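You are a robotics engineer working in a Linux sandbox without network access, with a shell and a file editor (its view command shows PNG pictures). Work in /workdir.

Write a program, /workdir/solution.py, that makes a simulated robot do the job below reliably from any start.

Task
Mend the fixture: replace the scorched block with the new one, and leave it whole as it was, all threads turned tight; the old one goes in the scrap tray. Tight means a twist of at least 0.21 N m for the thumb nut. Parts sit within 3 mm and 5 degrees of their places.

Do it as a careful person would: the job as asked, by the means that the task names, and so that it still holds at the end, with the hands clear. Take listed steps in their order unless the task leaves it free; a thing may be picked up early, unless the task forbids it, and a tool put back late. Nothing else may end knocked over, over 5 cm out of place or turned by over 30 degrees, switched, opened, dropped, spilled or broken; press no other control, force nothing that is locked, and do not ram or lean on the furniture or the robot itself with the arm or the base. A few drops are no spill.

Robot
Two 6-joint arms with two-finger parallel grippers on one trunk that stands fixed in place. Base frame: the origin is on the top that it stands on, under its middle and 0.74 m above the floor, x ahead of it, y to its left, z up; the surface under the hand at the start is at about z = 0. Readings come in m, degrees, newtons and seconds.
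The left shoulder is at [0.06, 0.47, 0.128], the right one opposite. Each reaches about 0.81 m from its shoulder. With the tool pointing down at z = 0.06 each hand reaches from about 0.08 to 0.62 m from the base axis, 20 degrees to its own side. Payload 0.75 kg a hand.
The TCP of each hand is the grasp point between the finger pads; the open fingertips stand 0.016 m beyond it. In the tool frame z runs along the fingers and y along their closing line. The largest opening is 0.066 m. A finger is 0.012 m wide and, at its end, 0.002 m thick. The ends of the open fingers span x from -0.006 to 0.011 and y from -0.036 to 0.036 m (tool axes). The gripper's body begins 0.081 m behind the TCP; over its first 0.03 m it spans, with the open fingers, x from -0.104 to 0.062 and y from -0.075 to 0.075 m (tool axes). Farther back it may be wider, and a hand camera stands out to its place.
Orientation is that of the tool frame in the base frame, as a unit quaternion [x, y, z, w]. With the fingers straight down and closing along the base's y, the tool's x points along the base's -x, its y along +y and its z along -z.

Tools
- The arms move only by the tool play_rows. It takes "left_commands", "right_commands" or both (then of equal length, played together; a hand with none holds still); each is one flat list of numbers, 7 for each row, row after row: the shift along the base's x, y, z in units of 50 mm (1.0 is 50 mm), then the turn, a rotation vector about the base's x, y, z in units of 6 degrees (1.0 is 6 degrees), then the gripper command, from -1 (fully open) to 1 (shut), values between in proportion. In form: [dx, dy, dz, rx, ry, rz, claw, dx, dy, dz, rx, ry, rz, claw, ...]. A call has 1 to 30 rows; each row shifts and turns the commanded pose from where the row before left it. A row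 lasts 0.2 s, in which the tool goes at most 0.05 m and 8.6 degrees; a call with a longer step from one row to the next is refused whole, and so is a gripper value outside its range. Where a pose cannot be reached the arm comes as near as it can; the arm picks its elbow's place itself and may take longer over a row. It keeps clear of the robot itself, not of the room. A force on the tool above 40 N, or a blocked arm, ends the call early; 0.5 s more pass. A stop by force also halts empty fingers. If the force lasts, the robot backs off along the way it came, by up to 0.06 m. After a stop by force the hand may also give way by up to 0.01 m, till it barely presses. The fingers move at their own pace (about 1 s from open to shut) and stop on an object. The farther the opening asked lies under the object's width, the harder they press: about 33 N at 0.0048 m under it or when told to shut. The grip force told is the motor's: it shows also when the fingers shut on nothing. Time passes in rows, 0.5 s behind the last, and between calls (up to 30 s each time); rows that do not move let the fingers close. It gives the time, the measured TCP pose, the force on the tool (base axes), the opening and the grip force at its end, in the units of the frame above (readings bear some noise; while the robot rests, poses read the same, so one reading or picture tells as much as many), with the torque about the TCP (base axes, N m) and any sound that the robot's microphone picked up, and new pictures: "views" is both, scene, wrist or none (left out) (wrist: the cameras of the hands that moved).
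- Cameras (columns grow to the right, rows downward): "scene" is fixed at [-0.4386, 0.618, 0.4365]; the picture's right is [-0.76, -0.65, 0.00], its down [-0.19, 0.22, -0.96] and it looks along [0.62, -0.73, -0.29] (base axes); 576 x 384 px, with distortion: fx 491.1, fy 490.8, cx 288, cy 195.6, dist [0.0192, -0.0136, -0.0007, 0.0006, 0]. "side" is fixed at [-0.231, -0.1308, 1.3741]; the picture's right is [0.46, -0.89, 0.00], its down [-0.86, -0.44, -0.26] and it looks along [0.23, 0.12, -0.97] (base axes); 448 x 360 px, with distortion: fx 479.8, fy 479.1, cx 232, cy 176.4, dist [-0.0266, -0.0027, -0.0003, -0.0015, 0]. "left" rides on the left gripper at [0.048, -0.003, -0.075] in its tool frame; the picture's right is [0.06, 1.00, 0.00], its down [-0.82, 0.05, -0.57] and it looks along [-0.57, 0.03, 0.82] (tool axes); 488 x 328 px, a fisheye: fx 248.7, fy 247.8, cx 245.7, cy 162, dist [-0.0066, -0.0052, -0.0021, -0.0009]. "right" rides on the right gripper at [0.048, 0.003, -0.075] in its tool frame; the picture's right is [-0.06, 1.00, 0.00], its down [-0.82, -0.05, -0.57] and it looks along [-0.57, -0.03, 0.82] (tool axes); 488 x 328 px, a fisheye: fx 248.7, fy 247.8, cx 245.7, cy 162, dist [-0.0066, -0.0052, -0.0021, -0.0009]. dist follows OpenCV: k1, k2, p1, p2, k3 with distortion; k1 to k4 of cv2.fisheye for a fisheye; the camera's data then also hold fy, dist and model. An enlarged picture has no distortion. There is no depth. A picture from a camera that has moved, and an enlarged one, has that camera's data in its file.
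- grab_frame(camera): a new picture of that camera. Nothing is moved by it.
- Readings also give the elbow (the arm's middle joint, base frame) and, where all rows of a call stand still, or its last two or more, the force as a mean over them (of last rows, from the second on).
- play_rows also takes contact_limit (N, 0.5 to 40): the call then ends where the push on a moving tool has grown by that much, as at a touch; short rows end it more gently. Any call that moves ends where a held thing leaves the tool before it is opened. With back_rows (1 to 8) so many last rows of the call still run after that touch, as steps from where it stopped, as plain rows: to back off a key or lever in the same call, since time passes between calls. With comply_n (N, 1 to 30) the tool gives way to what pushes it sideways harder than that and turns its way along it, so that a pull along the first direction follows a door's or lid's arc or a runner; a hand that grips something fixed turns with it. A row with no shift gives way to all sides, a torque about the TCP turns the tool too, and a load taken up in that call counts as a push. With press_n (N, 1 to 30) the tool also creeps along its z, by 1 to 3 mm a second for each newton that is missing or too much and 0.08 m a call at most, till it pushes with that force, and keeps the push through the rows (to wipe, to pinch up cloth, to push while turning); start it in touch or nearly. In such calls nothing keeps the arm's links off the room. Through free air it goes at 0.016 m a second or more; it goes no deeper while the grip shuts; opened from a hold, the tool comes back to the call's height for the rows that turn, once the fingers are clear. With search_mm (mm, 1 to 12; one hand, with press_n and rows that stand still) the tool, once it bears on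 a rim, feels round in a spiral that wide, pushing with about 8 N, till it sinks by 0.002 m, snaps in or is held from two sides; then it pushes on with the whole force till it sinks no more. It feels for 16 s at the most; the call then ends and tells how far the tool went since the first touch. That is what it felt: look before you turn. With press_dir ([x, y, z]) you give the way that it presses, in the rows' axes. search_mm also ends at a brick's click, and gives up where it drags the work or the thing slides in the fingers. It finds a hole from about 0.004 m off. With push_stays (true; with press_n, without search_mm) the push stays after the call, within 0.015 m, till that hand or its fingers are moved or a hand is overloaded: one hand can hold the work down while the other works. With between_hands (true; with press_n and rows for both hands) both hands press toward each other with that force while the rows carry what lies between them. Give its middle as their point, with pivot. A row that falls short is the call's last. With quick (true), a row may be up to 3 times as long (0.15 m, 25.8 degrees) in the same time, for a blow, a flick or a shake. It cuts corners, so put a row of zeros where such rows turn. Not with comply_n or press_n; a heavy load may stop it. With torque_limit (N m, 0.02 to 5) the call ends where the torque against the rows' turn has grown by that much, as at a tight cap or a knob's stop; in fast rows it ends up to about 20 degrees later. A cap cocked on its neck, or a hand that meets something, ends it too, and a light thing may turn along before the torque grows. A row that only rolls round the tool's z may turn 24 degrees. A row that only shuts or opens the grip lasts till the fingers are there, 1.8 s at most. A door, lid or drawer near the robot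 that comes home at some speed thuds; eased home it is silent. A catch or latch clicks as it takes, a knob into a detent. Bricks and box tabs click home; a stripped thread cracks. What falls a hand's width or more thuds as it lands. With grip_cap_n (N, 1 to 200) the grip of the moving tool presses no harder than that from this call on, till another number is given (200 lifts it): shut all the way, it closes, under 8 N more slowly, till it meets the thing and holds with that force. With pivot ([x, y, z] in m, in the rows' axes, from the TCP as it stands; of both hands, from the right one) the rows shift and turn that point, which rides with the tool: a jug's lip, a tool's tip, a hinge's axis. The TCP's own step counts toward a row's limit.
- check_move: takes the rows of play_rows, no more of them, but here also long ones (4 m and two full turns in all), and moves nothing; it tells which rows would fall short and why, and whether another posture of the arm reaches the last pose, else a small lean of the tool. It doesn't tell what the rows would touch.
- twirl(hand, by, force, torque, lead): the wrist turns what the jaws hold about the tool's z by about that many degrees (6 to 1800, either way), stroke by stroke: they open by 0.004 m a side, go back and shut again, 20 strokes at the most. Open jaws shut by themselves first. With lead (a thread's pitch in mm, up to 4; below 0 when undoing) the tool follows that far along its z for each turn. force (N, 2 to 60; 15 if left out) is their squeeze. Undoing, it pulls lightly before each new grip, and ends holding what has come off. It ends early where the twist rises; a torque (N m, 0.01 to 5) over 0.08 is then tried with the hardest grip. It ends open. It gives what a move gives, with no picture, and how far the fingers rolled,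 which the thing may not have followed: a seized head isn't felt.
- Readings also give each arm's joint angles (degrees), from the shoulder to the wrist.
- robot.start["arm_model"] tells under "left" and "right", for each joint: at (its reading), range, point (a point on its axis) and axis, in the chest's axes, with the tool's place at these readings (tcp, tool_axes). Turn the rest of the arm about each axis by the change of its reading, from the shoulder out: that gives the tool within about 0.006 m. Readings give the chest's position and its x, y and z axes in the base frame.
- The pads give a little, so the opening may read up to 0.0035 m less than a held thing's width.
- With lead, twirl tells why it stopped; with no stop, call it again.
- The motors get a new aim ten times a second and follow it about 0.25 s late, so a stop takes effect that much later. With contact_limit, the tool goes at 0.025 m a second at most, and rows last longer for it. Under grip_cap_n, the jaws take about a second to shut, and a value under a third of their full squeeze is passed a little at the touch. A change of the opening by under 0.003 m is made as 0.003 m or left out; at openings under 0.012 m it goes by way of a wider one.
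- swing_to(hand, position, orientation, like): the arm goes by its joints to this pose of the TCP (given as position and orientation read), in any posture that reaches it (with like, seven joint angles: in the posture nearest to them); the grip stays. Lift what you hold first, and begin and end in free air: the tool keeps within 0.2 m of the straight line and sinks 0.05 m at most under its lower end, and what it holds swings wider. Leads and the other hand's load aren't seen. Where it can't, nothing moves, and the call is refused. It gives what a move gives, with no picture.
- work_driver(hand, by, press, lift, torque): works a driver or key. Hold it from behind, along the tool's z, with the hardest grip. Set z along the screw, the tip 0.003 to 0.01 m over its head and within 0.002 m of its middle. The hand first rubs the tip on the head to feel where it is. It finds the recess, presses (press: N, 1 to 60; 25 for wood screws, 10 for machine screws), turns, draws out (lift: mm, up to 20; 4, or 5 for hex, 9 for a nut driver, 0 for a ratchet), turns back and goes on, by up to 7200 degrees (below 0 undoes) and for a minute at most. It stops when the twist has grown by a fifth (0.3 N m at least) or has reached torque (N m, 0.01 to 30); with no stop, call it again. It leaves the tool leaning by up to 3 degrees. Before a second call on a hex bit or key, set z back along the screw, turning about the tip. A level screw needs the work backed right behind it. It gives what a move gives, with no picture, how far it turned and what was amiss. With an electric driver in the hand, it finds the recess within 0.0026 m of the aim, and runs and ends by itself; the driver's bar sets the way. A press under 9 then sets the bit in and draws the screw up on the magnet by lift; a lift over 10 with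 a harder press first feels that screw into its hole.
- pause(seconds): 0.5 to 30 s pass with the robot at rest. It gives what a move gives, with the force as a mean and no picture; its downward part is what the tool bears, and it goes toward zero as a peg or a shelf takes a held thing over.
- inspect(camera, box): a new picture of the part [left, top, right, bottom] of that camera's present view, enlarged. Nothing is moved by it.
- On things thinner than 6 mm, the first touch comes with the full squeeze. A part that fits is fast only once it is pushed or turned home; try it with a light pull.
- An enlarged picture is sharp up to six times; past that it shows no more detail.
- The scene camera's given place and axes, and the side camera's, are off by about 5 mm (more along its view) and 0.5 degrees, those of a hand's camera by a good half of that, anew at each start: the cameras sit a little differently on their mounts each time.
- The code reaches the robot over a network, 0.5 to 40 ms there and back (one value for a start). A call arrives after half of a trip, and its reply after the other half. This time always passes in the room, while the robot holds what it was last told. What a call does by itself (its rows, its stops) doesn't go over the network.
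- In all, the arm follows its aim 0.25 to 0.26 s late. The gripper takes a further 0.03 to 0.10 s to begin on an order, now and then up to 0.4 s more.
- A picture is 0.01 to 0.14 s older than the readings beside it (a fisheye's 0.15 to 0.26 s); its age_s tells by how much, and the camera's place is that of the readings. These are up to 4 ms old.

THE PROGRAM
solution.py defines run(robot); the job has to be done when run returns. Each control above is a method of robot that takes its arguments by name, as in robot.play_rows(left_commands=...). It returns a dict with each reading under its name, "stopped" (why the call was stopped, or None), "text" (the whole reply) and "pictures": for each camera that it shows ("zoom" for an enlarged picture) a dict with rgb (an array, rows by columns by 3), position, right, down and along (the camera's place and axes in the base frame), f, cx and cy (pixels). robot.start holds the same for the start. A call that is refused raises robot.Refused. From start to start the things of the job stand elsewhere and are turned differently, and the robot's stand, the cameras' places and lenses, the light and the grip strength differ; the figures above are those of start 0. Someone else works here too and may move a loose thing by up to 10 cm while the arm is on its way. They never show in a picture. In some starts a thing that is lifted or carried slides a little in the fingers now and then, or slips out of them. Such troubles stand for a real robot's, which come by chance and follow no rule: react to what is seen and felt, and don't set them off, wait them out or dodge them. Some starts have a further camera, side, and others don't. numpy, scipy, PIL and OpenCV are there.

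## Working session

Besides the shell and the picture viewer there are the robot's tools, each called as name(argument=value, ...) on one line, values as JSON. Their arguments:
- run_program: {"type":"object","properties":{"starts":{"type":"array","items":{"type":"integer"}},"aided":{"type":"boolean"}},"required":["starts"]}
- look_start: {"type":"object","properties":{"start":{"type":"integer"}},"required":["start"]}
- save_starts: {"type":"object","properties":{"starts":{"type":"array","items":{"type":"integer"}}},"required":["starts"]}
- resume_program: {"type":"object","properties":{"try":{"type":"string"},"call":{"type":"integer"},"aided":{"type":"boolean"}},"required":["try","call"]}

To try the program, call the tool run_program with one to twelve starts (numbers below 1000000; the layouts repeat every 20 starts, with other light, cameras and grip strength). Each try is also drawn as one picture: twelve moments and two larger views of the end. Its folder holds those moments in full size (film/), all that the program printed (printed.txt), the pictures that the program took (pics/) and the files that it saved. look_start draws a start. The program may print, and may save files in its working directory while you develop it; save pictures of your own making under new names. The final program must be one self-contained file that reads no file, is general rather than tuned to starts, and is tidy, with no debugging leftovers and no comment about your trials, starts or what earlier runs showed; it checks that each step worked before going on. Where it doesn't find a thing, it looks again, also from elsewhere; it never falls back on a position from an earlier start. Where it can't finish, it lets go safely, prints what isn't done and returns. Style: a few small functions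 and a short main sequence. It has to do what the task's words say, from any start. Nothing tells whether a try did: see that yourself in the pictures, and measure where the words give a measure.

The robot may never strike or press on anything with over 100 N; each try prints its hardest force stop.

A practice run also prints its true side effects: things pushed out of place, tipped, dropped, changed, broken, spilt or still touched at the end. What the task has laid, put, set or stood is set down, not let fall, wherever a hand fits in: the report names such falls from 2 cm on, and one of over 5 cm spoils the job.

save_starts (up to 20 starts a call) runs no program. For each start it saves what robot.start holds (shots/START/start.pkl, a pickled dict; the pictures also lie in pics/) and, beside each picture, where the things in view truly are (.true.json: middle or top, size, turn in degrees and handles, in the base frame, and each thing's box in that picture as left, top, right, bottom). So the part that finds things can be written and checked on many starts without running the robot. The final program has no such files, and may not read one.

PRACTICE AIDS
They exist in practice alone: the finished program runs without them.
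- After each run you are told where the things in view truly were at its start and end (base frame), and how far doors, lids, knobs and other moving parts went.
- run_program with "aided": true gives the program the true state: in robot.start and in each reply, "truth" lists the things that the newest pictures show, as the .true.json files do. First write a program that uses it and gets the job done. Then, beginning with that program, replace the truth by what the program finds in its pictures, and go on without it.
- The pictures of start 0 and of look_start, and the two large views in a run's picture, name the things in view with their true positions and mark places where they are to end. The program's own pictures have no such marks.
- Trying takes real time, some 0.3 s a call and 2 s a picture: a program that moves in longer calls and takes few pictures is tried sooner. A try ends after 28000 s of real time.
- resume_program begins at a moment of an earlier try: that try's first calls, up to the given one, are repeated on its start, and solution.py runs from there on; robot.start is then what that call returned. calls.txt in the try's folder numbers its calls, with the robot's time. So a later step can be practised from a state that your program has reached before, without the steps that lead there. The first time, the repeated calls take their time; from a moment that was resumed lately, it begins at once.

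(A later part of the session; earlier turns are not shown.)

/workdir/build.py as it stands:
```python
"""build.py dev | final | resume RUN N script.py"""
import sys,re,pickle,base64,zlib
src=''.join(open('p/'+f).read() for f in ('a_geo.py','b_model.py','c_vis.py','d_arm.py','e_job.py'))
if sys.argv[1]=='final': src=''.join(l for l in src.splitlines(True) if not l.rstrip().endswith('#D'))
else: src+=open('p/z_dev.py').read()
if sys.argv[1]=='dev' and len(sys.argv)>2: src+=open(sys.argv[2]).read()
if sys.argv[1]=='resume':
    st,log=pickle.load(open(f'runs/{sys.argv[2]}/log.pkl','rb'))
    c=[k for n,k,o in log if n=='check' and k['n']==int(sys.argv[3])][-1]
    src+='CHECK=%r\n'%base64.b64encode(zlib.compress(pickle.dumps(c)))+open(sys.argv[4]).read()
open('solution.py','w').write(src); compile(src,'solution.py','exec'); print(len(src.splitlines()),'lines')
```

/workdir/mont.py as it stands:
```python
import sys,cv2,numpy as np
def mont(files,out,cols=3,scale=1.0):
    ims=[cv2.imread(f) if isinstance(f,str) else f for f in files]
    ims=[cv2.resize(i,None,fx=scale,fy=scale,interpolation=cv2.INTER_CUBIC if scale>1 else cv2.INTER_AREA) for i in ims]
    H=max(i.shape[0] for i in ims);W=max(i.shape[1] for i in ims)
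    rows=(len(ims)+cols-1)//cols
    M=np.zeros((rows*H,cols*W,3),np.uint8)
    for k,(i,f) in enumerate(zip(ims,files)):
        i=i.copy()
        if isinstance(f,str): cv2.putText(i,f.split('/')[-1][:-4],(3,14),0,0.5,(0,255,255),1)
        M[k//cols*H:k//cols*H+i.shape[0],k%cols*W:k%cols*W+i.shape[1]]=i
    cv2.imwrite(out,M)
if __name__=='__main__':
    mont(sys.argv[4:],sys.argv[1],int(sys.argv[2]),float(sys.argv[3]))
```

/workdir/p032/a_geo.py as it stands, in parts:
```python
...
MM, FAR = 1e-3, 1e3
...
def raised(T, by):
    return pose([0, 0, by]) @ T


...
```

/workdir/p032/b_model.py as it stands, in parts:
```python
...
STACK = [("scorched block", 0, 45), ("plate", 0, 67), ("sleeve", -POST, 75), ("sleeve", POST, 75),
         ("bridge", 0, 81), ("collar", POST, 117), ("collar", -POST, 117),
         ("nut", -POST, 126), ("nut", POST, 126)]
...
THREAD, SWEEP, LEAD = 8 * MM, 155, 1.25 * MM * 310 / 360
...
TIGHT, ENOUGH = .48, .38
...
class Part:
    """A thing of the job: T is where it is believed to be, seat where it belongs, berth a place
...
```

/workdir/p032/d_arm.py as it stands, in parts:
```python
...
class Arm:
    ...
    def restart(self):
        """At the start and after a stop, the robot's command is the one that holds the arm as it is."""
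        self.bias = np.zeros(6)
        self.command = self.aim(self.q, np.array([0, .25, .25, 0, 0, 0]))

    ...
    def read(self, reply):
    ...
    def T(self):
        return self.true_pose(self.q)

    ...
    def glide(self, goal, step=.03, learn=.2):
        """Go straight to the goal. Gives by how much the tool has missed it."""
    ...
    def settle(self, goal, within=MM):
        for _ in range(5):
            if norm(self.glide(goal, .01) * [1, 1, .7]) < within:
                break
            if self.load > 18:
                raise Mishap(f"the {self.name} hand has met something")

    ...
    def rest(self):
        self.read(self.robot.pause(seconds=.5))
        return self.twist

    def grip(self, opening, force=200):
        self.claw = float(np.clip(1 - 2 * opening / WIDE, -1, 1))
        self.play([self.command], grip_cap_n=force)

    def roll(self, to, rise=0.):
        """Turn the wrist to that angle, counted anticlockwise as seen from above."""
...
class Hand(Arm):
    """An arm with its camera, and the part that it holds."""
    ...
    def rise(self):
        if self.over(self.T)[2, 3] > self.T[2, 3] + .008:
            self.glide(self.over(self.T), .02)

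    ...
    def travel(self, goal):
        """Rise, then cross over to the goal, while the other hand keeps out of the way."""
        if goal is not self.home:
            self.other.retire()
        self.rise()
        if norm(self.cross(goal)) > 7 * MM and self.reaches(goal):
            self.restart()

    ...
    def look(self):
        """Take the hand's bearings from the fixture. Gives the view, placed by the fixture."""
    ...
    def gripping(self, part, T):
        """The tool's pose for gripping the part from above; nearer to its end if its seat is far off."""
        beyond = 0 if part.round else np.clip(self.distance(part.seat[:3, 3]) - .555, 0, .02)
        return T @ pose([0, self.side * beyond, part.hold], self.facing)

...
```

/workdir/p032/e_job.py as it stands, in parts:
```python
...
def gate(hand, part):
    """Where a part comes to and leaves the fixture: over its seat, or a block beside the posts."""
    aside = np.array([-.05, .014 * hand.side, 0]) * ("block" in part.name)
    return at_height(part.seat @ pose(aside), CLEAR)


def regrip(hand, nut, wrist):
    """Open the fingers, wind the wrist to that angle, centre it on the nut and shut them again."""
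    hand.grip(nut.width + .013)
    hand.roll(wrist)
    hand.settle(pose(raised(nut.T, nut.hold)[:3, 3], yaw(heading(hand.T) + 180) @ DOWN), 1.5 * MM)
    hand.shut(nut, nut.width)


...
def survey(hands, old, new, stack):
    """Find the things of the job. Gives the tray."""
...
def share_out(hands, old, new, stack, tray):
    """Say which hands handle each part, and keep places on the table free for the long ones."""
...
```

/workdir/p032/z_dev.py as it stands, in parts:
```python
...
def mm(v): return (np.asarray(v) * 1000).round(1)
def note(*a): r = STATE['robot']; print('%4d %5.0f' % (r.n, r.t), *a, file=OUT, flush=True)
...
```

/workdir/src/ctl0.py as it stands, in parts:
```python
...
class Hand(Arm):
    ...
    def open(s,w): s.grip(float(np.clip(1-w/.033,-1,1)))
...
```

```bash
cd /workdir && grep -n "^LEAD\|^TIGHT\|^THREAD\|^SWEEP\|LEAD =\|TIGHT," p/b_model.py; tail -32 runs/032_start585/calls.txt | cut -c1-80; cat runs/032_start585/printed.txt
cat > solution.py <<'EOF'
def run(robot):
    s = robot.start
    hand = min(("left", "right"), key=lambda h: s[h + "_position"][2])
    print(hand, s[hand + "_position"], s[hand + "_gripper_width"], s[hand + "_torque"], s[hand + "_joint angles"])
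    o = robot.twirl(hand=hand, by=120, force=60, torque=0.25)
    print([l for l in o["text"].split("\n") if not l.startswith(("left", "right", "chest"))], o[hand + "_torque"])
EOF
```

```text
117:THREAD, SWEEP, LEAD = 8 * MM, 155, 1.25 * MM * 310 / 360
121:TIGHT, ENOUGH = .48, .38
1068 1207.2 s play_rows
1069 1208.1 s play_rows
1070 1209.1 s play_rows
1071 1210.1 s pause
1072 1211.0 s play_rows
1073 1212.2 s play_rows
1074 1213.1 s play_rows
1075 1214.1 s play_rows
1076 1215.0 s play_rows
1077 1215.9 s play_rows
1078 1217.0 s pause
1079 1217.9 s play_rows
1080 1219.0 s play_rows
1081 1220.0 s play_rows
1082 1220.9 s play_rows
1083 1222.1 s play_rows
1084 1223.1 s pause
1085 1223.8 s play_rows
1086 1224.8 s play_rows
1087 1226.1 s play_rows
1088 1228.5 s play_rows
1089 1229.5 s pause
1090 1229.5 s inspect
1091 1230.3 s check_move
1092 1233.3 s play_rows
1093 1233.3 s check_move
1094 1233.4 s check_move
1095 1235.1 s play_rows
1096 1236.1 s pause
1097 1236.2 s inspect
1098 1236.3 s check_move
1099 1238.2 s play_rows
A nut is tightened with 0.50 N m.
A nut is tightened with 0.40 N m.
```

resume_program(try="032_start586", call=1311)

```text
start 586: the program ran to its end; ended at 1443 s after 1 calls; force stops 0; side effects: none; picture: runs/033_start586/film.png
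truly, at the start (base frame, m): new block middle [0.127, 0.26, 0.016], turned 149.0 degrees; nest plate middle [0.22, 0.06, 0.073], turned -90.0 degrees; pressure bridge middle [0.22, 0.06, 0.099], turned -90.0 degrees; spacer sleeve middle [0.22, 0.128, 0.09], turned -90.0 degrees; thrust collar middle [0.22, 0.128, 0.121], turned -90.0 degrees; spacer sleeve middle [0.22, -0.008, 0.09], turned -90.0 degrees; thrust collar middle [0.22, -0.008, 0.121], turned -90.0 degrees; thumb nut middle [0.22, 0.128, 0.134], turned -90.0 degrees; thumb nut middle [0.22, -0.008, 0.134], turned -90.0 degrees; scorched block middle [0.22, 0.06, 0.06], turned -90.0 degrees; scrap bin top [0.316, -0.248, 0.004], turned -92.0 degrees; leaflet middle [0.495, 0.108, 0.133], turned -72.0 degrees; scrap tray middle [0.316, -0.248, 0.023], turned -92.0 degrees
truly, at the end (base frame, m): new block middle [0.22, 0.06, 0.06], turned 90.0 degrees; nest plate middle [0.221, 0.059, 0.073], turned -90.0 degrees; pressure bridge middle [0.22, 0.06, 0.099], turned -90.0 degrees; spacer sleeve middle [0.22, 0.128, 0.09], turned -90.0 degrees; thrust collar middle [0.221, 0.128, 0.121], turned -103.0 degrees; spacer sleeve middle [0.22, -0.008, 0.09], turned -90.0 degrees; thrust collar middle [0.22, -0.008, 0.121], turned -90.0 degrees; thumb nut middle [0.22, 0.128, 0.134], turned -131.0 degrees; thumb nut middle [0.22, -0.008, 0.134], turned 71.0 degrees; scorched block middle [0.316, -0.241, 0.02], turned -2.0 degrees; scrap bin top [0.316, -0.247, 0.004], turned -92.0 degrees; leaflet middle [0.495, 0.108, 0.133], turned -72.0 degrees; scrap tray middle [0.316, -0.247, 0.023], turned -92.0 degrees
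left [0.2109, 0.117, 0.1442] 0.0459 [-0.11, 0.01, -0.01] [65.9, 5.3, 0.0, 99.7, 2.1, 73.0, 143.5]
['t: 1443.0', 'fingers rolled: 0.0', 'strokes: 2', 'stopped: the twist at the wrist rose to the torque asked for'] [-0.08, -0.04, -0.03]
```

```bash
cd /workdir && python3 - <<'EOF'
import re
for r in ('586','585'):
    L=[l.split() for l in open(f'runs/032_start{r}/calls.txt')]
    s=''.join({'play_rows':'p','pause':'w','inspect':'i','check_move':'c'}[l[3]] for l in L)
    for m in re.finditer(r'[pw]{60,}wppppwi',s): print(r,m.start()+1,m.end(), 'open at', m.end()-4, s[m.start():m.end()][-90:])
EOF
```

```text
586 1041 1159 open at 1155 pppppppppppppppppppppppppppppppppppppppppppppppppppppppppppppppppppppppppppppppppppwppppwi
586 1194 1315 open at 1311 pppppppppppppppppppppppppppppppppppppppppppppppppppppwppppppwppppppwpwppppppwppppppwppppwi
585 824 916 open at 912 pppppppppppppppppppppppppppppppppppppppppppppppppppppppppppppppppppppppppppppppppppwppppwi
585 953 1090 open at 1086 pppppppppppppppppppppppppppppppppppwpwpppppppppppppppppppppppppwppppppwppppppwpppppwppppwi
```

resume_program(try="032_start585", call=1086)

```text
start 585: the program ran to its end; ended at 1238 s after 1 calls; force stops 0; side effects: none; picture: runs/034_start585/film.png
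truly, at the start (base frame, m): new block middle [0.243, 0.146, 0.016], turned -104.0 degrees; nest plate middle [0.17, 0.01, 0.073], turned -90.0 degrees; pressure bridge middle [0.17, 0.01, 0.099], turned -90.0 degrees; spacer sleeve middle [0.17, 0.078, 0.09], turned -90.0 degrees; thrust collar middle [0.17, 0.078, 0.121], turned -90.0 degrees; spacer sleeve middle [0.17, -0.058, 0.09], turned -90.0 degrees; thrust collar middle [0.17, -0.058, 0.121], turned -90.0 degrees; thumb nut middle [0.17, 0.078, 0.134], turned -90.0 degrees; thumb nut middle [0.17, -0.058, 0.134], turned -90.0 degrees; scorched block middle [0.17, 0.01, 0.06], turned -90.0 degrees; scrap bin top [0.134, -0.25, 0.004], turned -122.0 degrees; leaflet middle [0.461, 0.009, 0.133], turned -77.0 degrees; scrap tray middle [0.134, -0.25, 0.023], turned -122.0 degrees
truly, at the end (base frame, m): new block middle [0.17, 0.01, 0.06], turned -90.0 degrees; nest plate middle [0.17, 0.009, 0.073], turned -90.0 degrees; pressure bridge middle [0.171, 0.01, 0.099], turned -90.0 degrees; spacer sleeve middle [0.17, 0.078, 0.09], turned -90.0 degrees; thrust collar middle [0.17, 0.078, 0.121], turned -91.0 degrees; spacer sleeve middle [0.17, -0.058, 0.09], turned -90.0 degrees; thrust collar middle [0.17, -0.058, 0.121], turned -90.0 degrees; thumb nut middle [0.17, 0.078, 0.134], turned -17.0 degrees; thumb nut middle [0.17, -0.058, 0.134], turned 3.0 degrees; scorched block middle [0.135, -0.247, 0.02], turned -32.0 degrees; scrap bin top [0.134, -0.25, 0.004], turned -122.0 degrees; leaflet middle [0.461, 0.009, 0.133], turned -77.0 degrees; scrap tray middle [0.134, -0.25, 0.023], turned -122.0 degrees
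left [0.1768, 0.0845, 0.1426] 0.0462 [-0.12, -0.06, -0.03] [73.9, 12.3, 0.0, 90.6, -1.4, 80.5, 142.9]
['t: 1238.3', 'fingers rolled: 0.0', 'strokes: 2', 'stopped: the twist at the wrist rose to the torque asked for'] [-0.06, -0.06, -0.03]
```

resume_program(try="032_start586", call=1155)

```text
start 586: the program ran to its end; ended at 1258 s after 1 calls; force stops 0; side effects: none; picture: runs/035_start586/film.png
truly, at the start (base frame, m): new block middle [0.127, 0.26, 0.016], turned 149.0 degrees; nest plate middle [0.22, 0.06, 0.073], turned -90.0 degrees; pressure bridge middle [0.22, 0.06, 0.099], turned -90.0 degrees; spacer sleeve middle [0.22, 0.128, 0.09], turned -90.0 degrees; thrust collar middle [0.22, 0.128, 0.121], turned -90.0 degrees; spacer sleeve middle [0.22, -0.008, 0.09], turned -90.0 degrees; thrust collar middle [0.22, -0.008, 0.121], turned -90.0 degrees; thumb nut middle [0.22, 0.128, 0.134], turned -90.0 degrees; thumb nut middle [0.22, -0.008, 0.134], turned -90.0 degrees; scorched block middle [0.22, 0.06, 0.06], turned -90.0 degrees; scrap bin top [0.316, -0.248, 0.004], turned -92.0 degrees; leaflet middle [0.495, 0.108, 0.133], turned -72.0 degrees; scrap tray middle [0.316, -0.248, 0.023], turned -92.0 degrees
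truly, at the end (base frame, m): new block middle [0.22, 0.06, 0.06], turned 90.0 degrees; nest plate middle [0.221, 0.059, 0.073], turned -90.0 degrees; pressure bridge middle [0.22, 0.06, 0.099], turned -90.0 degrees; spacer sleeve middle [0.22, 0.128, 0.09], turned -90.0 degrees; thrust collar middle [0.221, 0.128, 0.122], turned -103.0 degrees; spacer sleeve middle [0.221, -0.008, 0.09], turned -90.0 degrees; thrust collar middle [0.22, -0.008, 0.121], turned -90.0 degrees; thumb nut middle [0.096, 0.12, 0.009], turned -49.0 degrees; thumb nut middle [0.22, -0.008, 0.134], turned 67.0 degrees; scorched block middle [0.316, -0.241, 0.02], turned -2.0 degrees; scrap bin top [0.316, -0.247, 0.004], turned -92.0 degrees; scrap tray middle [0.316, -0.247, 0.023], turned -92.0 degrees; leaflet middle [0.495, 0.108, 0.133], turned -72.0 degrees
right [0.2182, -0.003, 0.1379] 0.0455 [-0.01, -0.02, 0.02] [72.0, 27.8, 0.0, 67.5, -1.9, 84.2, -69.7]
['t: 1257.5', 'fingers rolled: 0.0', 'strokes: 2', 'stopped: the twist at the wrist rose to the torque asked for'] [0.07, -0.01, 0.02]
```

```bash
cd /workdir && python3 build.py final && md5sum solution.py && cat tmp/mont.py && ls runs/032_start586/pics | head -5 && ls runs/032_start586/pics | wc -l
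```

```text
1505 lines
c7b4c97852296d9957529458f2b89a9c  solution.py
import sys,json,glob,numpy as np
from PIL import Image,ImageDraw
d=sys.argv[1]; lo=int(sys.argv[2]); hi=int(sys.argv[3])
fs=[f for f in sorted(glob.glob(d+'/pics/*_zoom.png'),key=lambda f:int(f.split('/')[-1].split('_')[0])) if lo<=int(f.split('/')[-1].split('_')[0])<=hi]
n=5;S=300
M=Image.new('RGB',(n*S,((len(fs)+n-1)//n)*S))
for i,f in enumerate(fs):
    im=Image.open(f).convert('RGB');im.thumbnail((S,S));j=json.load(open(f[:-3]+'json'))
    ImageDraw.Draw(im).text((2,2),f.split('/')[-1]+' '+str(np.round(j.get('position',j.get('camera',{}).get('position',[0])),3)),fill=(255,255,0))
    M.paste(im,(i%n*S,i//n*S))
M.save(sys.argv[4])
000_left.json
000_left.png
000_right.json
000_right.png
000_scene.json
282
```

```bash
cd /workdir && for s in 571 574 577; do echo == $s; grep -a "stroke\|TIGHT\|tighten" runs/029_start$s/out.txt | awk '/tighten/{f=1} f' | awk '{ if ($3=="stroke") printf "%s:%s(%s) ", $5, $7, $4; else print "\n" $0 }'; done | cut -c1-2500
```

```text
== 571

 862   931 ===== tighten right nut
-155:0.02(6.3) -155:0.04(5.3) -155:0.02(4.2) -155:0.06(3.1) -155:0.05(2.0) 140:0.07(0.9) 125:0.04(0.9) 111:0.02(0.9) 96:0.06(0.9) 81:0.07(0.9) 66:0.04(0.9) 52:0.04(0.9) 37:0.06(0.9) 22:0.05(0.9) 7:0.07(0.9) -7:0.03(0.9) -22:0.05(0.9) -37:0.02(0.9) -52:0.08(0.9) -66:0.03(0.9) -81:0.03(0.9) -96:0.02(0.9) -111:0.01(0.9) -125:0.05(0.9) -140:0.05(0.9) -155:0.0(0.9) 140:0.04(-0.1) 125:0.04(-0.1) 111:0.02(-0.1) 96:0.01(-0.1) 81:0.04(-0.1) 66:0.05(-0.1) 52:0.0(-0.1) 37:0.03(-0.1) 22:0.03(-0.1) 7:0.06(-0.1) -7:0.05(-0.1) -22:0.06(-0.1) -37:0.07(-0.1) -52:0.05(-0.1) -66:0.06(-0.1) -81:0.04(-0.1) -96:0.03(-0.1) -111:0.05(-0.1) -125:0.06(-0.1) -140:0.03(-0.1) -155:0.07(-0.1) 140:0.11(-1.1) 125:0.13(-1.1) 111:0.2(-1.1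) 96:0.37(-1.1) 81:0.54(-1.1) 
 947  1046 TIGHT 0.49

 988  1084 ===== tighten left nut
-155:0.01(6.7) -155:0.01(5.6) -155:0.04(4.6) -155:0.05(3.5) -155:0.02(2.4) 140:0.06(1.3) 125:0.03(1.3) 111:0.05(1.3) 96:0.03(1.3) 81:0.07(1.3) 66:0.03(1.3) 52:0.06(1.3) 37:0.02(1.3) 22:0.04(1.3) 7:0.05(1.3) -7:0.03(1.3) -22:0.05(1.3) -37:0.06(1.3) -52:0.09(1.3) -66:0.06(1.3) -81:0.03(1.3) -96:0.01(1.3) -111:0.01(1.3) -125:0.07(1.3) -140:0.01(1.3) -155:0.04(1.3) 140:0.02(0.2) 125:0.04(0.2) 111:0.07(0.2) 96:0.04(0.2) 81:0.07(0.2) 66:0.05(0.2) 52:0.03(0.2) 37:0.04(0.2) 22:0.07(0.2) 7:0.05(0.2) -7:0.04(0.2) -22:0.02(0.2) -37:0.06(0.2) -52:0.04(0.2) -66:0.06(0.2) -81:0.09(0.2) -96:0.1(0.2) -111:0.09(0.2) -125:0.15(0.2) -140:0.19(0.2) -155:0.23(0.2) 140:0.2(-0.8) 125:0.31(-0.8) 111:0.36(-0.8) 96:0.53(-0.8) 81:0.1(-0.8) 66:0.4(-0.8) 140:0.31(-1.1) 125:0.66(-1.1) 
1082  1207 TIGHT 0.54
== 574

 825   934 ===== tighten right nut
-155:0.03(6.4) -155:0.04(5.3) -155:0.01(4.3) -155:0.05(3.2) -155:0.02(2.1) 140:0.03(1.0) 125:0.02(1.0) 111:0.07(1.0) 96:0.03(1.0) 81:0.03(1.0) 66:0.05(1.0) 52:0.04(1.0) 37:0.02(1.0) 22:0.05(1.0) 7:0.03(1.0) -7:0.03(1.0) -22:0.03(1.0) -37:0.04(1.0) -52:0.07(1.0) -66:0.05(1.0) -81:0.06(1.0) -96:0.02(1.0) -111:0.06(1.0) -125:0.03(1.0) -140:0.08(1.0) -155:0.05(1.0) 140:0.08(-0.0) 125:0.01(-0.0) 111:0.05(-0.0) 96:0.04(-0.0) 81:0.07(-0.0) 66:0.07(-0.0) 52:0.04(-0.0) 37:0.08(-0.0) 22:0.07(-0.0) 7:0.04(-0.0) -7:0.06(-0.0) -22:0.05(-0.0) -37:0.04(-0.0) -52:0.08(-0.0) -66:0.07(-0.0) -81:0.05(-0.0) -96:0.03(-0.0) -111:0.04(-0.0) -125:0.06(-0.0) -140:0.08(-0.0) -155:0.06(-0.0) 140:0.12(-1.1) 125:0.14(-1.1) 111:0.23(-1.1) 96:0.44(-1.1) 81:0.59(-1.1) 
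 910  1050 TIGHT 0.54

 952  1091 ===== tighten left nut
-155:0.02(6.6) -155:-0.01(5.6) -155:0.04(4.5) -155:0.04(3.4) -155:0.02(2.3) 140:0.0(1.3) 125:0.03(1.3) 111:0.07(1.3) 96:0.02(1.3) 81:0.04(1.3) 66:0.03(1.3) 52:0.05(1.3) 37:0.02(1.3) 22:0.02(1.3) 7:0.04(1.3) -7:-0.02(1.3) -22:0.03(1.3) -37:0.08(1.3) -52:0.03(1.3) -66:0.05(1.3) -81:0.04(1.3) -96:0.04(1.3) -111:0.07(1.3) -125:0.04(1.3) -140:0.02(1.3) -155:0.01(1.3) 140:0.03(0.2) 125:0.04(0.2) 111:0.03(0.2) 96:0.06(0.2) 81:0.02(0.2) 66:0.03(0.2) 52:0.07(0.2) 37:0.02(0.2) 22:0.05(0.2) 7:0.04(0.2) -7:0.06(0.2) -22:0.02(0.2) -37:0.04(0.2) -52:0.05(0.2) -66:0.06(0.2) -81:0.06(0.2) -96:0.13(0.2) -111:0.15(0.2) -125:0.18(0.2) -140:0.17(0.2) -155:0.25(0.2) 140:0.27(-0.9) 125:0.38(-0.9) 111:0.46(-0.9) 96:0.55(-0.9) 
1036  1208 TIGHT 0.49
== 577

 808   892 ===== tighten right nut
-155:0.04(6.8) -155:0.09(5.7) -155:-0.01(4.6) -155:0.06(3.6) -155:0.03(2.5) 140:0.05(1.4) 125:0.03(1.4) 111:0.02(1.4) 96:0.04(1.4) 81:0.03(1.4) 66:0.05(1.4) 52:0.05(1.4) 37:0.06(1.4) 22:0.02(1.4) 7:0.04(1.4) -7:0.03(1.4) -22:0.04(1.4) -37:0.05(1.4) -52:0.04(1.4) -66:0.05(1.4) -81:0.05(1.4) -96:0.02(1.4) -111:0.09(1.4) -125:0.02(1.4) -140:0.03(1.4) -155:0.04(1.4) 140:0.06(0.3) 125:0.06(0.3) 111:0.04(0.3) 96:0.03(0.3) 81:0.04(0.3) 66:0.06(0.3) 52:0.01(0.3) 37:0.03(0.3) 22:-0.02(0.3) 7:0.07(0.3) -7:0.02(0.3) -22:0.05(0.3) -37:0.07(0.3) -52:0.06(0.3) -66:0.04(0.3) -81:0.08(0.3) -96:0.03(0.3) -111:0.02(0.3) -125:0.04(0.3) -140:0.05(0.3) -155:0.03(0.3) 140:0.08(-0.7) 125:0.07(-0.7) 111:0.18(-0.7) 96:0.28(-0.7) 81:0.39(-0.7) 66:0.62(-0.7) 
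 895  1008 TIGHT 0.5

 936  1047 ===== tighten left nut
-155:0.04(6.3) -155:0.05(5.2) -155:0.08(4.1) -155:0.06(3.0) 140:0.05(2.0) 125:0.03(2.0) 111:0.04(2.0) 96:0.03(2.0) 81:0.07(2.0) 66:0.06(2.0) 52:0.05(2.0) 37:0.0(2.0) 22:0.08(2.0) 7:0.04(2.0) -7:0.07(2.0) -22:0.05(2.0) -37:0.03(2.0) -52:0.04(2.0) -66:0.07(2.0) -81:0.06(2.0) -96:0.05(2.0) -111:0.06(2.0) -125:0.06(2.0) -140:0.05(2.0) -155:0.04(2.0) 140:0.03(0.9) 125:0.07(0.9) 111:0.08(0.9) 96:0.03(0.9) 81:0.05(0.9) 66:0.05(0.9) 52:0.07(0.9) 37:0.03(0.9) 22:0.02(0.9) 7:0.03(0.9) -7:0.06(0.9) -22:0.02(0.9) -37:0.03(0.9) -52:0.03(0.9) -66:0.03(0.9) -81:0.03(0.9) -96:0.03(0.9) -111:0.05(0.9) -125:0.01(0.9) -140:0.02(0.9) -155:0.06(0.9) 140:0.05(-0.2) 125:0.03(-0.2) 111:0.05(-0.2) 96:0.04(-0.2) 81:0.06(-0.2) 66:0.05(-0.2) 52:0.02(-0.2) 37:0.05(-0.2) 22:0.04(-0.2) 7:0.03(-0.2) -7:0.07(-0.2) -22:0.05(-0.2) -37:0.05(-0.2) -52:0.09(-0.2) -66:0.07(-0.2) -81:0.1(-0.2) -96:0.12(-0.2) -111:0.11(-0.2) -125:0.18(-0.2) -140:0.2(-0.2) -155:0.25(-0.2) 140:0.22(-1.1) 125:0.33(-1.1) 111:0.35(-1.1) 140:0.37(-1.1) 125:0.44(-1.1) 111:0.52(-1.1) 
1046  1184 TIGHT 0.49
```

```bash
cd /workdir && ls; ls tmp | head -80; cat NOTES* 2>/dev/null | head -60; sed -n 105,175p p/b_model.py
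```

```text
__pycache__
ba0.py
ba1.py
build.py
col.py
dev.py
ed.py
lib0.py
lib1.py
mont.py
off.py
ov.py
p
p009
p011
p014
p016
p018
p020
p022
p024
p025
p032
pics
plot.py
runs
shots
sm.py
solution.py
src
start0
t1.py
t10.py
t11.py
t12.py
t13.py
t14.py
t15.py
t16.py
t17.py
t18.py
t19.py
t2.py
t20.py
t21.py
t22.py
t23.py
t24.py
t25.py
t26.py
t27.py
t28.py
t29.py
t3.py
t30.py
t31.py
t32.py
t33.py
t34.py
t35.py
t36.py
t37.py
t38.py
t39.py
t40.py
t41.py
t5.py
t6.py
t7.py
t8.py
t9.py
tmp
tr.py
a.txt
all_left.png
all_right.png
all_scene.png
all_side.png
b.txt
ba.pkl
brush.py
cands.pkl
e1.py
final_a.py
lay.pkl
m.png
m2.png
m565.png
m571.png
m571b.png
m573.png
mont.py
mont2.py
raw434.png
raw440.png
short.py
sol_lib.py
solution_dev_024.py
solution_final_025.py
solution_final_032.py
sp.py
ungrip.pkl
views.pkl
x1.py
x2.py
x3.py
x4.py
x5.py
x565.py
x6.py
x7.py
            "sleeve": (20, 21, POST_TOP), "bridge": (36, 30, POST_TOP - 24),
            "collar": (25, 17.5, POST_TOP), "nut": (31, 18.5, POST_TOP)}
# How else than upright a part may lie.
ON_END, OVERTURNED, ON_SIDE = pitch(90), pitch(180), turn([0, np.pi / 2, 0])
LIES = {"scorched block": (ON_END, OVERTURNED, ON_SIDE), "new block": (ON_END, OVERTURNED, ON_SIDE),
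        "plate": (OVERTURNED, ON_SIDE), "bridge": (OVERTURNED, ON_SIDE),
        "sleeve": (ON_END,), "collar": (ON_END,), "nut": (ON_END, OVERTURNED)}
# The fixture's parts from the bottom up, with the y and z of their seats.
STACK = [("scorched block", 0, 45), ("plate", 0, 67), ("sleeve", -POST, 75), ("sleeve", POST, 75),
         ("bridge", 0, 81), ("collar", POST, 117), ("collar", -POST, 117),
         ("nut", -POST, 126), ("nut", POST, 126)]
# The length of a nut's way on its thread, the wrist's sweep to either side, and the way per stroke.
THREAD, SWEEP, LEAD = 8 * MM, 155, 1.25 * MM * 310 / 360
SOFT, SWING = 2, 1.35  # in a grip of so many newtons a long part swings down by about so many radians
# The twist aimed at and the least that will do, in N m as read: the 0.21 asked for,
# the friction in the wrist and under the nut, and a margin.
TIGHT, ENOUGH = .48, .38


@lru_cache
def hand_points(opening):
    """Points all over the hand, in the tool's frame, when it is open that wide."""
    def layer(x0, x1, y0, y1, z, n):
        return grid(np.linspace(x0, x1, n), np.linspace(y0, y1, n)) + [0, 0, z]
    inner = opening / MM / 2
    jaws = [layer(-3 - 36 * u, 8 + 22 * u, s * inner, s * (inner + 2 + 40 * u), 16 - 97 * u, 4)
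            for s in SIDES for u in np.linspace(0, 1, 12)]
    palm = [layer(x0, x1, -y, y, z, n) for x0, x1, y in ((-39, 33, 75), (-104, 62, 28))
            for z, n in ((-79, 14), (-145, 5))]
    return np.vstack(jaws + palm + [layer(-60, 60, -50, 50, z, 3) for z in (-200, -260)]) * MM


def grazes_trunk(A, B):
    """Whether a hand that goes straight from pose A to B comes near the trunk, nearer than at either end."""
    foot, axis = np.array([0, 0, .07]), unit(np.array([-1, 0, 2]))
    gaps = [norm(np.cross(carry(between(A, B, share), hand_points(WIDE)) - foot, axis), axis=1).min()
            for share in np.linspace(0, 1, 25)]
    return min(gaps) + MM < min(gaps[0], gaps[-1], .065)


class Part:
    """A thing of the job: T is where it is believed to be, seat where it belongs, berth a place
    kept free for it. While it is lost, T is None and last is the place to begin the search at."""

    def __init__(self, name, y=0, z=0):
        self.name, self.seat, self.mounted = name, pose([0, y * MM, z * MM]), False
        self.T, self.last, self.berth, self.hands = None, None, None, []
        self.solids = SHAPES[name]
        self.points = np.vstack([solid.marks[::4, 0] for solid in self.solids])
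        self.size = np.abs(self.points).max(0)
        self.middle = self.solids[0].middle * [0, 0, 1]
        self.round, self.long = name in ("sleeve", "collar", "nut"), name in ("plate", "bridge")
        self.lies = [np.eye(3), *LIES.get(name, ())]
        self.symmetries = [yaw(a) @ pitch(b) for a in range(0, 360, 15 if self.round else 180)
                           for b in ((0, 180) if name in ("sleeve", "collar") else (0,))]
        self.width, self.hold, self.entry = np.array(HANDLING.get(name, (0, 0, 0))) * MM
        self.thickness = np.ptp(self.solids[0].marks[:, 0, 2]) if self.long else self.size[2]

    def posed(self, middle, axes):
        """The part's pose when its middle is at that place."""
        return pose(middle - axes @ self.middle, axes)

    def turned(self, T, R):
        """The part's pose after a turn about its own middle and axes."""
        return T @ self.posed(self.middle, R)

    def foot(self, T):
        """The height of the part's lowest point."""
        return carry(T, self.points)[:, 2].min()

    def lose(self):
```

```bash
cd /workdir && cat > solution.py <<'EOF'
import numpy as np
from scipy.spatial.transform import Rotation
def run(robot):
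    hand = "right"
    def yaw():
        o = robot.grab_frame(camera="scene")
        return [(t.get("yaw"), t.get("centre")) for t in o["truth"] if t["name"] == "thumb nut" and t["centre"][2] > .1]
    def say(tag, o):
        print(tag, [l for l in o["text"].split("\n") if not l.startswith(("left", "right", "chest", "truth"))], o[hand + "_torque"], o[hand + "_force"], o[hand + "_position"], o[hand + "_joint angles"][-1], o[hand+"_gripper_width"], yaw())
    print(yaw())
    o = robot.start
    for tq in (.15, .18, .21, .25, .3, .35, .4, .5):
        o = robot.twirl(hand=hand, by=120, force=60, torque=tq)
        say(tq, o)
    z = Rotation.from_quat(o[hand + "_orientation"]).as_matrix()[:, 2]
    o = robot.play_rows(right_commands=[0, 0, 0, 0, 0, 0, 1]); say("shut", o)
    for d in [-15] * 14 + [15] * 15:
        o = robot.play_rows(right_commands=[0, 0, 0, *(z * d / 6).tolist(), 1]); say(d, o)
EOF
```

```text
(no output)
```

resume_program(try="032_start586", call=1155, aided=true)

```text
start 586: the program ran to its end; ended at 1379 s after 77 calls; force stops 0; side effects: tf nut is still touched; picture: runs/036_start586/film.png
truly, at the start (base frame, m): new block middle [0.127, 0.26, 0.016], turned 149.0 degrees; nest plate middle [0.22, 0.06, 0.073], turned -90.0 degrees; pressure bridge middle [0.22, 0.06, 0.099], turned -90.0 degrees; spacer sleeve middle [0.22, 0.128, 0.09], turned -90.0 degrees; thrust collar middle [0.22, 0.128, 0.121], turned -90.0 degrees; spacer sleeve middle [0.22, -0.008, 0.09], turned -90.0 degrees; thrust collar middle [0.22, -0.008, 0.121], turned -90.0 degrees; thumb nut middle [0.22, 0.128, 0.134], turned -90.0 degrees; thumb nut middle [0.22, -0.008, 0.134], turned -90.0 degrees; scorched block middle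 [0.22, 0.06, 0.06], turned -90.0 degrees; scrap bin top [0.316, -0.248, 0.004], turned -92.0 degrees; leaflet middle [0.495, 0.108, 0.133], turned -72.0 degrees; scrap tray middle [0.316, -0.248, 0.023], turned -92.0 degrees
truly, at the end (base frame, m): new block middle [0.22, 0.06, 0.06], turned 90.0 degrees; nest plate middle [0.221, 0.059, 0.073], turned -90.0 degrees; pressure bridge middle [0.22, 0.06, 0.099], turned -90.0 degrees; spacer sleeve middle [0.22, 0.128, 0.09], turned -90.0 degrees; thrust collar middle [0.221, 0.128, 0.121], turned -103.0 degrees; spacer sleeve middle [0.22, -0.008, 0.09], turned -90.0 degrees; thrust collar middle [0.22, -0.008, 0.121], turned -90.0 degrees; thumb nut middle [0.096, 0.12, 0.009], turned -49.0 degrees; thumb nut middle [0.22, -0.008, 0.134], turned 61.0 degrees; scorched block middle [0.316, -0.241, 0.02], turned -2.0 degrees; scrap bin top [0.316, -0.247, 0.004], turned -92.0 degrees; scrap tray middle [0.316, -0.247, 0.023], turned -92.0 degrees; leaflet middle [0.495, 0.108, 0.133], turned -72.0 degrees
1.0, [0.22, -0.008, 0.134])]
-15 ['t: 1363.5'] [0.22, -0.06, -0.28] [-5.9, -19.6, 5.2] [0.1966, -0.022, 0.1368] -104.8 0.0 [(61.0, [0.22, -0.008, 0.134])]
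-15 ['t: 1364.3'] [0.21, -0.04, -0.19] [-6.9, -26.4, 2.9] [0.1985, -0.0244, 0.1373] -119.7 0.0 [(61.0, [0.22, -0.008, 0.134])]
-15 ['t: 1365.0'] [0.22, 0.0, -0.16] [-7.0, -27.8, 6.1] [0.2011, -0.0263, 0.1374] -134.7 0.0 [(61.0, [0.22, -0.008, 0.134])]
-15 ['t: 1365.8'] [0.23, -0.04, -0.05] [-5.4, -27.8, 6.8] [0.2039, -0.0276, 0.1376] -150.6 0.0 [(61.0, [0.22, -0.008, 0.134])]
-15 ['t: 1366.6'] [-0.02, 0.13, -0.05] [-3.3, -24.5, 8.6] [0.2071, -0.0281, 0.1377] -165.3 0.0 [(61.0, [0.22, -0.008, 0.134])]
15 ['t: 1367.4'] [0.04, -0.16, 0.0] [-5.8, -24.9, 7.2] [0.2038, -0.027, 0.1378] -151.3 0.0 [(61.0, [0.22, -0.008, 0.134])]
15 ['t: 1368.1'] [-0.16, -0.13, -0.05] [-4.9, -20.1, 7.2] [0.2004, -0.0255, 0.1376] -136.0 0.0 [(61.0, [0.22, -0.008, 0.134])]
15 ['t: 1369.0'] [-0.01, 0.0, -0.09] [-5.4, -21.6, 2.5] [0.1973, -0.0231, 0.1373] -120.8 0.0 [(61.0, [0.22, -0.008, 0.134])]
15 ['t: 1369.9'] [-0.16, -0.04, -0.09] [-4.0, -15.1, 2.5] [0.1949, -0.0198, 0.1371] -106.1 0.0 [(61.0, [0.22, -0.008, 0.134])]
15 ['t: 1370.7'] [-0.13, -0.03, -0.04] [-3.6, -8.7, 0.6] [0.1931, -0.0168, 0.1371] -91.5 0.0 [(61.0, [0.22, -0.008, 0.134])]
15 ['t: 1371.5'] [-0.12, -0.04, -0.02] [-0.3, -0.1, 2.6] [0.1927, -0.0137, 0.1369] -77.0 0.0 [(61.0, [0.22, -0.008, 0.134])]
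15 ['t: 1372.3'] [-0.1, -0.04, 0.01] [0.4, 3.9, 6.0] [0.1947, -0.0126, 0.1352] -62.0 0.0 [(61.0, [0.22, -0.008, 0.134])]
15 ['t: 1373.1'] [-0.15, 0.03, 0.0] [0.1, 5.4, 4.2] [0.1937, -0.0124, 0.1333] -47.0 0.0 [(61.0, [0.22, -0.008, 0.134])]
15 ['t: 1373.9'] [-0.09, 0.03, 0.01] [1.0, 6.2, 1.8] [0.193, -0.0118, 0.1329] -32.0 0.0 [(61.0, [0.22, -0.008, 0.134])]
15 ['t: 1374.8'] [-0.01, -0.01, 0.06] [-0.4, 5.6, 1.0] [0.1901, -0.0106, 0.1311] -17.2 0.0 [(61.0, [0.22, -0.008, 0.134])]
15 ['t: 1375.5'] [-0.08, 0.04, 0.02] [-0.8, 5.2, 1.4] [0.1877, -0.0102, 0.1303] -2.1 0.0 [(61.0, [0.22, -0.008, 0.134])]
15 ['t: 1376.3'] [-0.12, 0.04, 0.01] [-0.9, 8.6, 1.7] [0.1868, -0.0098, 0.1297] 13.0 0.0 [(61.0, [0.22, -0.008, 0.134])]
15 ['t: 1377.1'] [-0.13, 0.06, 0.01] [0.1, 7.2, 2.0] [0.188, -0.0108, 0.1289] 28.3 0.0 [(61.0, [0.22, -0.008, 0.134])]
15 ['t: 1377.9'] [0.06, 0.04, -0.01] [0.1, 2.9, -0.3] [0.1914, -0.0118, 0.1289] 43.4 0.0 [(61.0, [0.22, -0.008, 0.134])]
15 ['t: 1378.6'] [-0.06, -0.03, 0.05] [-0.9, 4.8, 0.8] [0.1921, -0.0122, 0.129] 58.5 0.0 [(61.0, [0.22, -0.008, 0.134])]
```

```bash
cd /workdir && cp solution.py tmp/probe_tw.py; python3 build.py final && md5sum solution.py
```

```text
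1505 lines
c7b4c97852296d9957529458f2b89a9c  solution.py
```

```bash
cd /workdir && head -20 runs/036_start586/printed.txt | cut -c1-330
```

```text
[(71.0, [0.22, -0.008, 0.134])]
0.15 ['t: 1257.1', 'fingers rolled: 0.0', 'strokes: 2', 'stopped: the twist at the wrist rose to the torque asked for'] [0.1, -0.1, 0.03] [-1.3, -3.3, -0.9] [0.2181, -0.0036, 0.1372] -68.8 0.0455 [(68.0, [0.22, -0.008, 0.134])]
0.18 ['t: 1270.3', 'fingers rolled: 0.0', 'strokes: 2', 'stopped: the twist at the wrist rose to the torque asked for'] [0.1, -0.1, 0.02] [-2.5, -2.7, -1.1] [0.2185, -0.0039, 0.1373] -67.5 0.0455 [(68.0, [0.22, -0.008, 0.134])]
0.21 ['t: 1283.4', 'fingers rolled: 0.0', 'strokes: 2', 'stopped: the twist at the wrist rose to the torque asked for'] [0.13, -0.1, 0.03] [-1.0, -3.1, -1.6] [0.2197, -0.0051, 0.1377] -66.6 0.0455 [(68.0, [0.22, -0.008, 0.134])]
0.25 ['t: 1296.6', 'fingers rolled: 0.0', 'strokes: 2', 'stopped: the twist at the wrist rose to the torque asked for'] [-0.14, 0.01, 0.01] [1.4, 2.5, 0.2] [0.2213, -0.0062, 0.1404] -63.5 0.0459 [(67.0, [0.22, -0.008, 0.134])]
0.3 ['t: 1309.9', 'fingers rolled: 0.0', 'strokes: 2', 'stopped: the twist at the wrist rose to the torque asked for'] [-0.14, 0.01, 0.0] [1.4, 3.4, 1.5] [0.2208, -0.0062, 0.1417] -60.2 0.0448 [(64.0, [0.22, -0.008, 0.134])]
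0.35 ['t: 1323.2', 'fingers rolled: 0.0', 'strokes: 2', 'stopped: the twist at the wrist rose to the torque asked for'] [-0.01, 0.0, -0.04] [0.7, 0.1, 0.0] [0.2212, -0.0075, 0.1424] -56.5 0.0451 [(61.0, [0.22, -0.008, 0.134])]
0.4 ['t: 1338.6', 'fingers rolled: 12.0', 'strokes: 2', 'stopped: the twist at the wrist rose to the torque asked for'] [-0.12, 0.09, -0.06] [0.7, 4.0, 0.4] [0.2134, -0.0112, 0.1371] -5.4 0.0451 [(61.0, [0.22, -0.008, 0.134])]
0.5 ['t: 1354.2', 'fingers rolled: 11.0', 'strokes: 2', 'stopped: the twist at the wrist rose to the torque asked for'] [0.1, -0.1, 0.0] [0.0, 0.3, -0.4] [0.195, -0.0133, 0.1327] 43.9 0.04 [(61.0, [0.22, -0.008, 0.134])]
shut ['t: 1355.6'] [-0.14, 0.01, -0.02] [-0.2, 4.0, 2.0] [0.1945, -0.013, 0.1326] 44.0 0.0 [(61.0, [0.22, -0.008, 0.134])]
-15 ['t: 1356.4'] [0.18, -0.06, -0.08] [-0.7, -4.3, 1.0] [0.1951, -0.0147, 0.1326] 29.4 0.0 [(61.0, [0.22, -0.008, 0.134])]
-15 ['t: 1357.2'] [0.17, -0.03, -0.07] [-2.6, -10.3, -1.1] [0.1955, -0.0178, 0.1328] 14.5 0.0 [(61.0, [0.22, -0.008, 0.134])]
-15 ['t: 1358.0'] [0.16, -0.18, -0.19] [-5.5, -15.3, 4.5] [0.1965, -0.0206, 0.133] 0.0 0.0 [(61.0, [0.22, -0.008, 0.134])]
-15 ['t: 1358.7'] [0.11, -0.16, -0.15] [-4.7, -22.1, -1.7] [0.1983, -0.0232, 0.1334] -15.6 0.0 [(61.0, [0.22, -0.008, 0.134])]
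-15 ['t: 1359.6'] [0.14, -0.04, -0.12] [-4.7, -22.3, -0.7] [0.2006, -0.0252, 0.1335] -31.0 0.0 [(61.0, [0.22, -0.008, 0.134])]
-15 ['t: 1360.4'] [0.19, -0.05, -0.1] [-4.2, -25.1, 0.5] [0.2033, -0.0268, 0.1335] -45.9 0.0 [(61.0, [0.22, -0.008, 0.134])]
-15 ['t: 1361.2'] [-0.11, 0.07, 0.0] [-1.7, -8.3, -0.7] [0.203, -0.0224, 0.1355] -61.4 0.0 [(61.0, [0.22, -0.008, 0.134])]
-15 ['t: 1361.9'] [0.15, -0.03, -0.1] [-1.5, -7.5, 2.2] [0.1953, -0.0161, 0.1363] -75.5 0.0 [(61.0, [0.22, -0.008, 0.134])]
-15 ['t: 1362.7'] [0.11, -0.04, -0.19] [-4.9, -14.8, 1.9] [0.1956, -0.0191, 0.1366] -90.0 0.0 [(61.0, [0.22, -0.008, 0.134])]
-15 ['t: 1363.5'] [0.22, -0.06, -0.28] [-5.9, -19.6, 5.2] [0.1966, -0.022, 0.1368] -104.8 0.0 [(61.0, [0.22, -0.008, 0.134])]
```

```bash
cd /workdir && cat > tmp/x8.py <<'EOF'

def true_yaw(robot, nut):
    o = robot.grab_frame(camera='scene')
    c = [t for t in o['truth'] if t['name'] == 'thumb nut' and norm(np.array(t['centre'][:2]) - nut.seat[:2, 3]) < .04]
    if not c:
        o = robot.grab_frame(camera=nut.hands[0].name)
        c = [t for t in o['truth'] if t['name'] == 'thumb nut' and norm(np.array(t['centre'][:2]) - nut.seat[:2, 3]) < .04]
    return c[0]['yaw'] if c else None
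def _run(robot):
    parts = []
    hands = left, right = [Hand(robot, name, parts) for name in ("left", "right")]
    left.other, right.other = right, left
    STATE.update(hands=hands)
    new, old, *stack = [Part(*entry) for entry in [("new block",)] + STACK]
    tray = survey(hands, old, new, stack)
    share_out(hands, old, new, stack, tray)
    for nut in stack[-2:]:
        hand = nut.hands[0]
        hand.travel(hand.gripping(nut, gate(hand, nut))); hand.grip(nut.width + .008); hand.look()
        goal = hand.gripping(nut, nut.T); hand.glide(raised(goal, .022), .02); hand.look(); hand.settle(goal)
        def say(tag):
            note('TW', hand.name, tag, round(hand.side * np.degrees(hand.q[5]), 1), hand.twist, true_yaw(robot, nut), hand.width, mm(hand.T[:3, 3] - nut.seat[:3, 3]), hand.o[hand.name + '_force'], hand.o[hand.name + '_gripper_force'])
        regrip(hand, nut, -100); say('start')
        for a in range(-92, 60, 8): hand.roll(a); say('back %d' % a)
        regrip(hand, nut, SWEEP); say('grip')
        for a in np.linspace(SWEEP, -SWEEP, 22)[1:]:
            hand.roll(a, (raised(nut.T, nut.hold) - hand.T)[2, 3]); say('fwd %d' % a)
            if hand.twist > TIGHT and hand.rest() > TIGHT or norm((hand.T - nut.T)[:2, 3]) > 5 * MM: break
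        say('rest')
        for b in range(1, 6): hand.roll(a + 4 * b); say('relax %d' % (a + 4 * b))
        for tq in (.1, .21, .27, .33):
            regrip(hand, nut, 0)
            o = robot.twirl(hand=hand.name, by=120, force=60, torque=tq); hand.read(o); hand.restart(); say('twirl %.2f' % tq)
        hand.grip(nut.width + .013); hand.rise()
EOF
python3 build.py dev tmp/x8.py
```

```text
1628 lines
```

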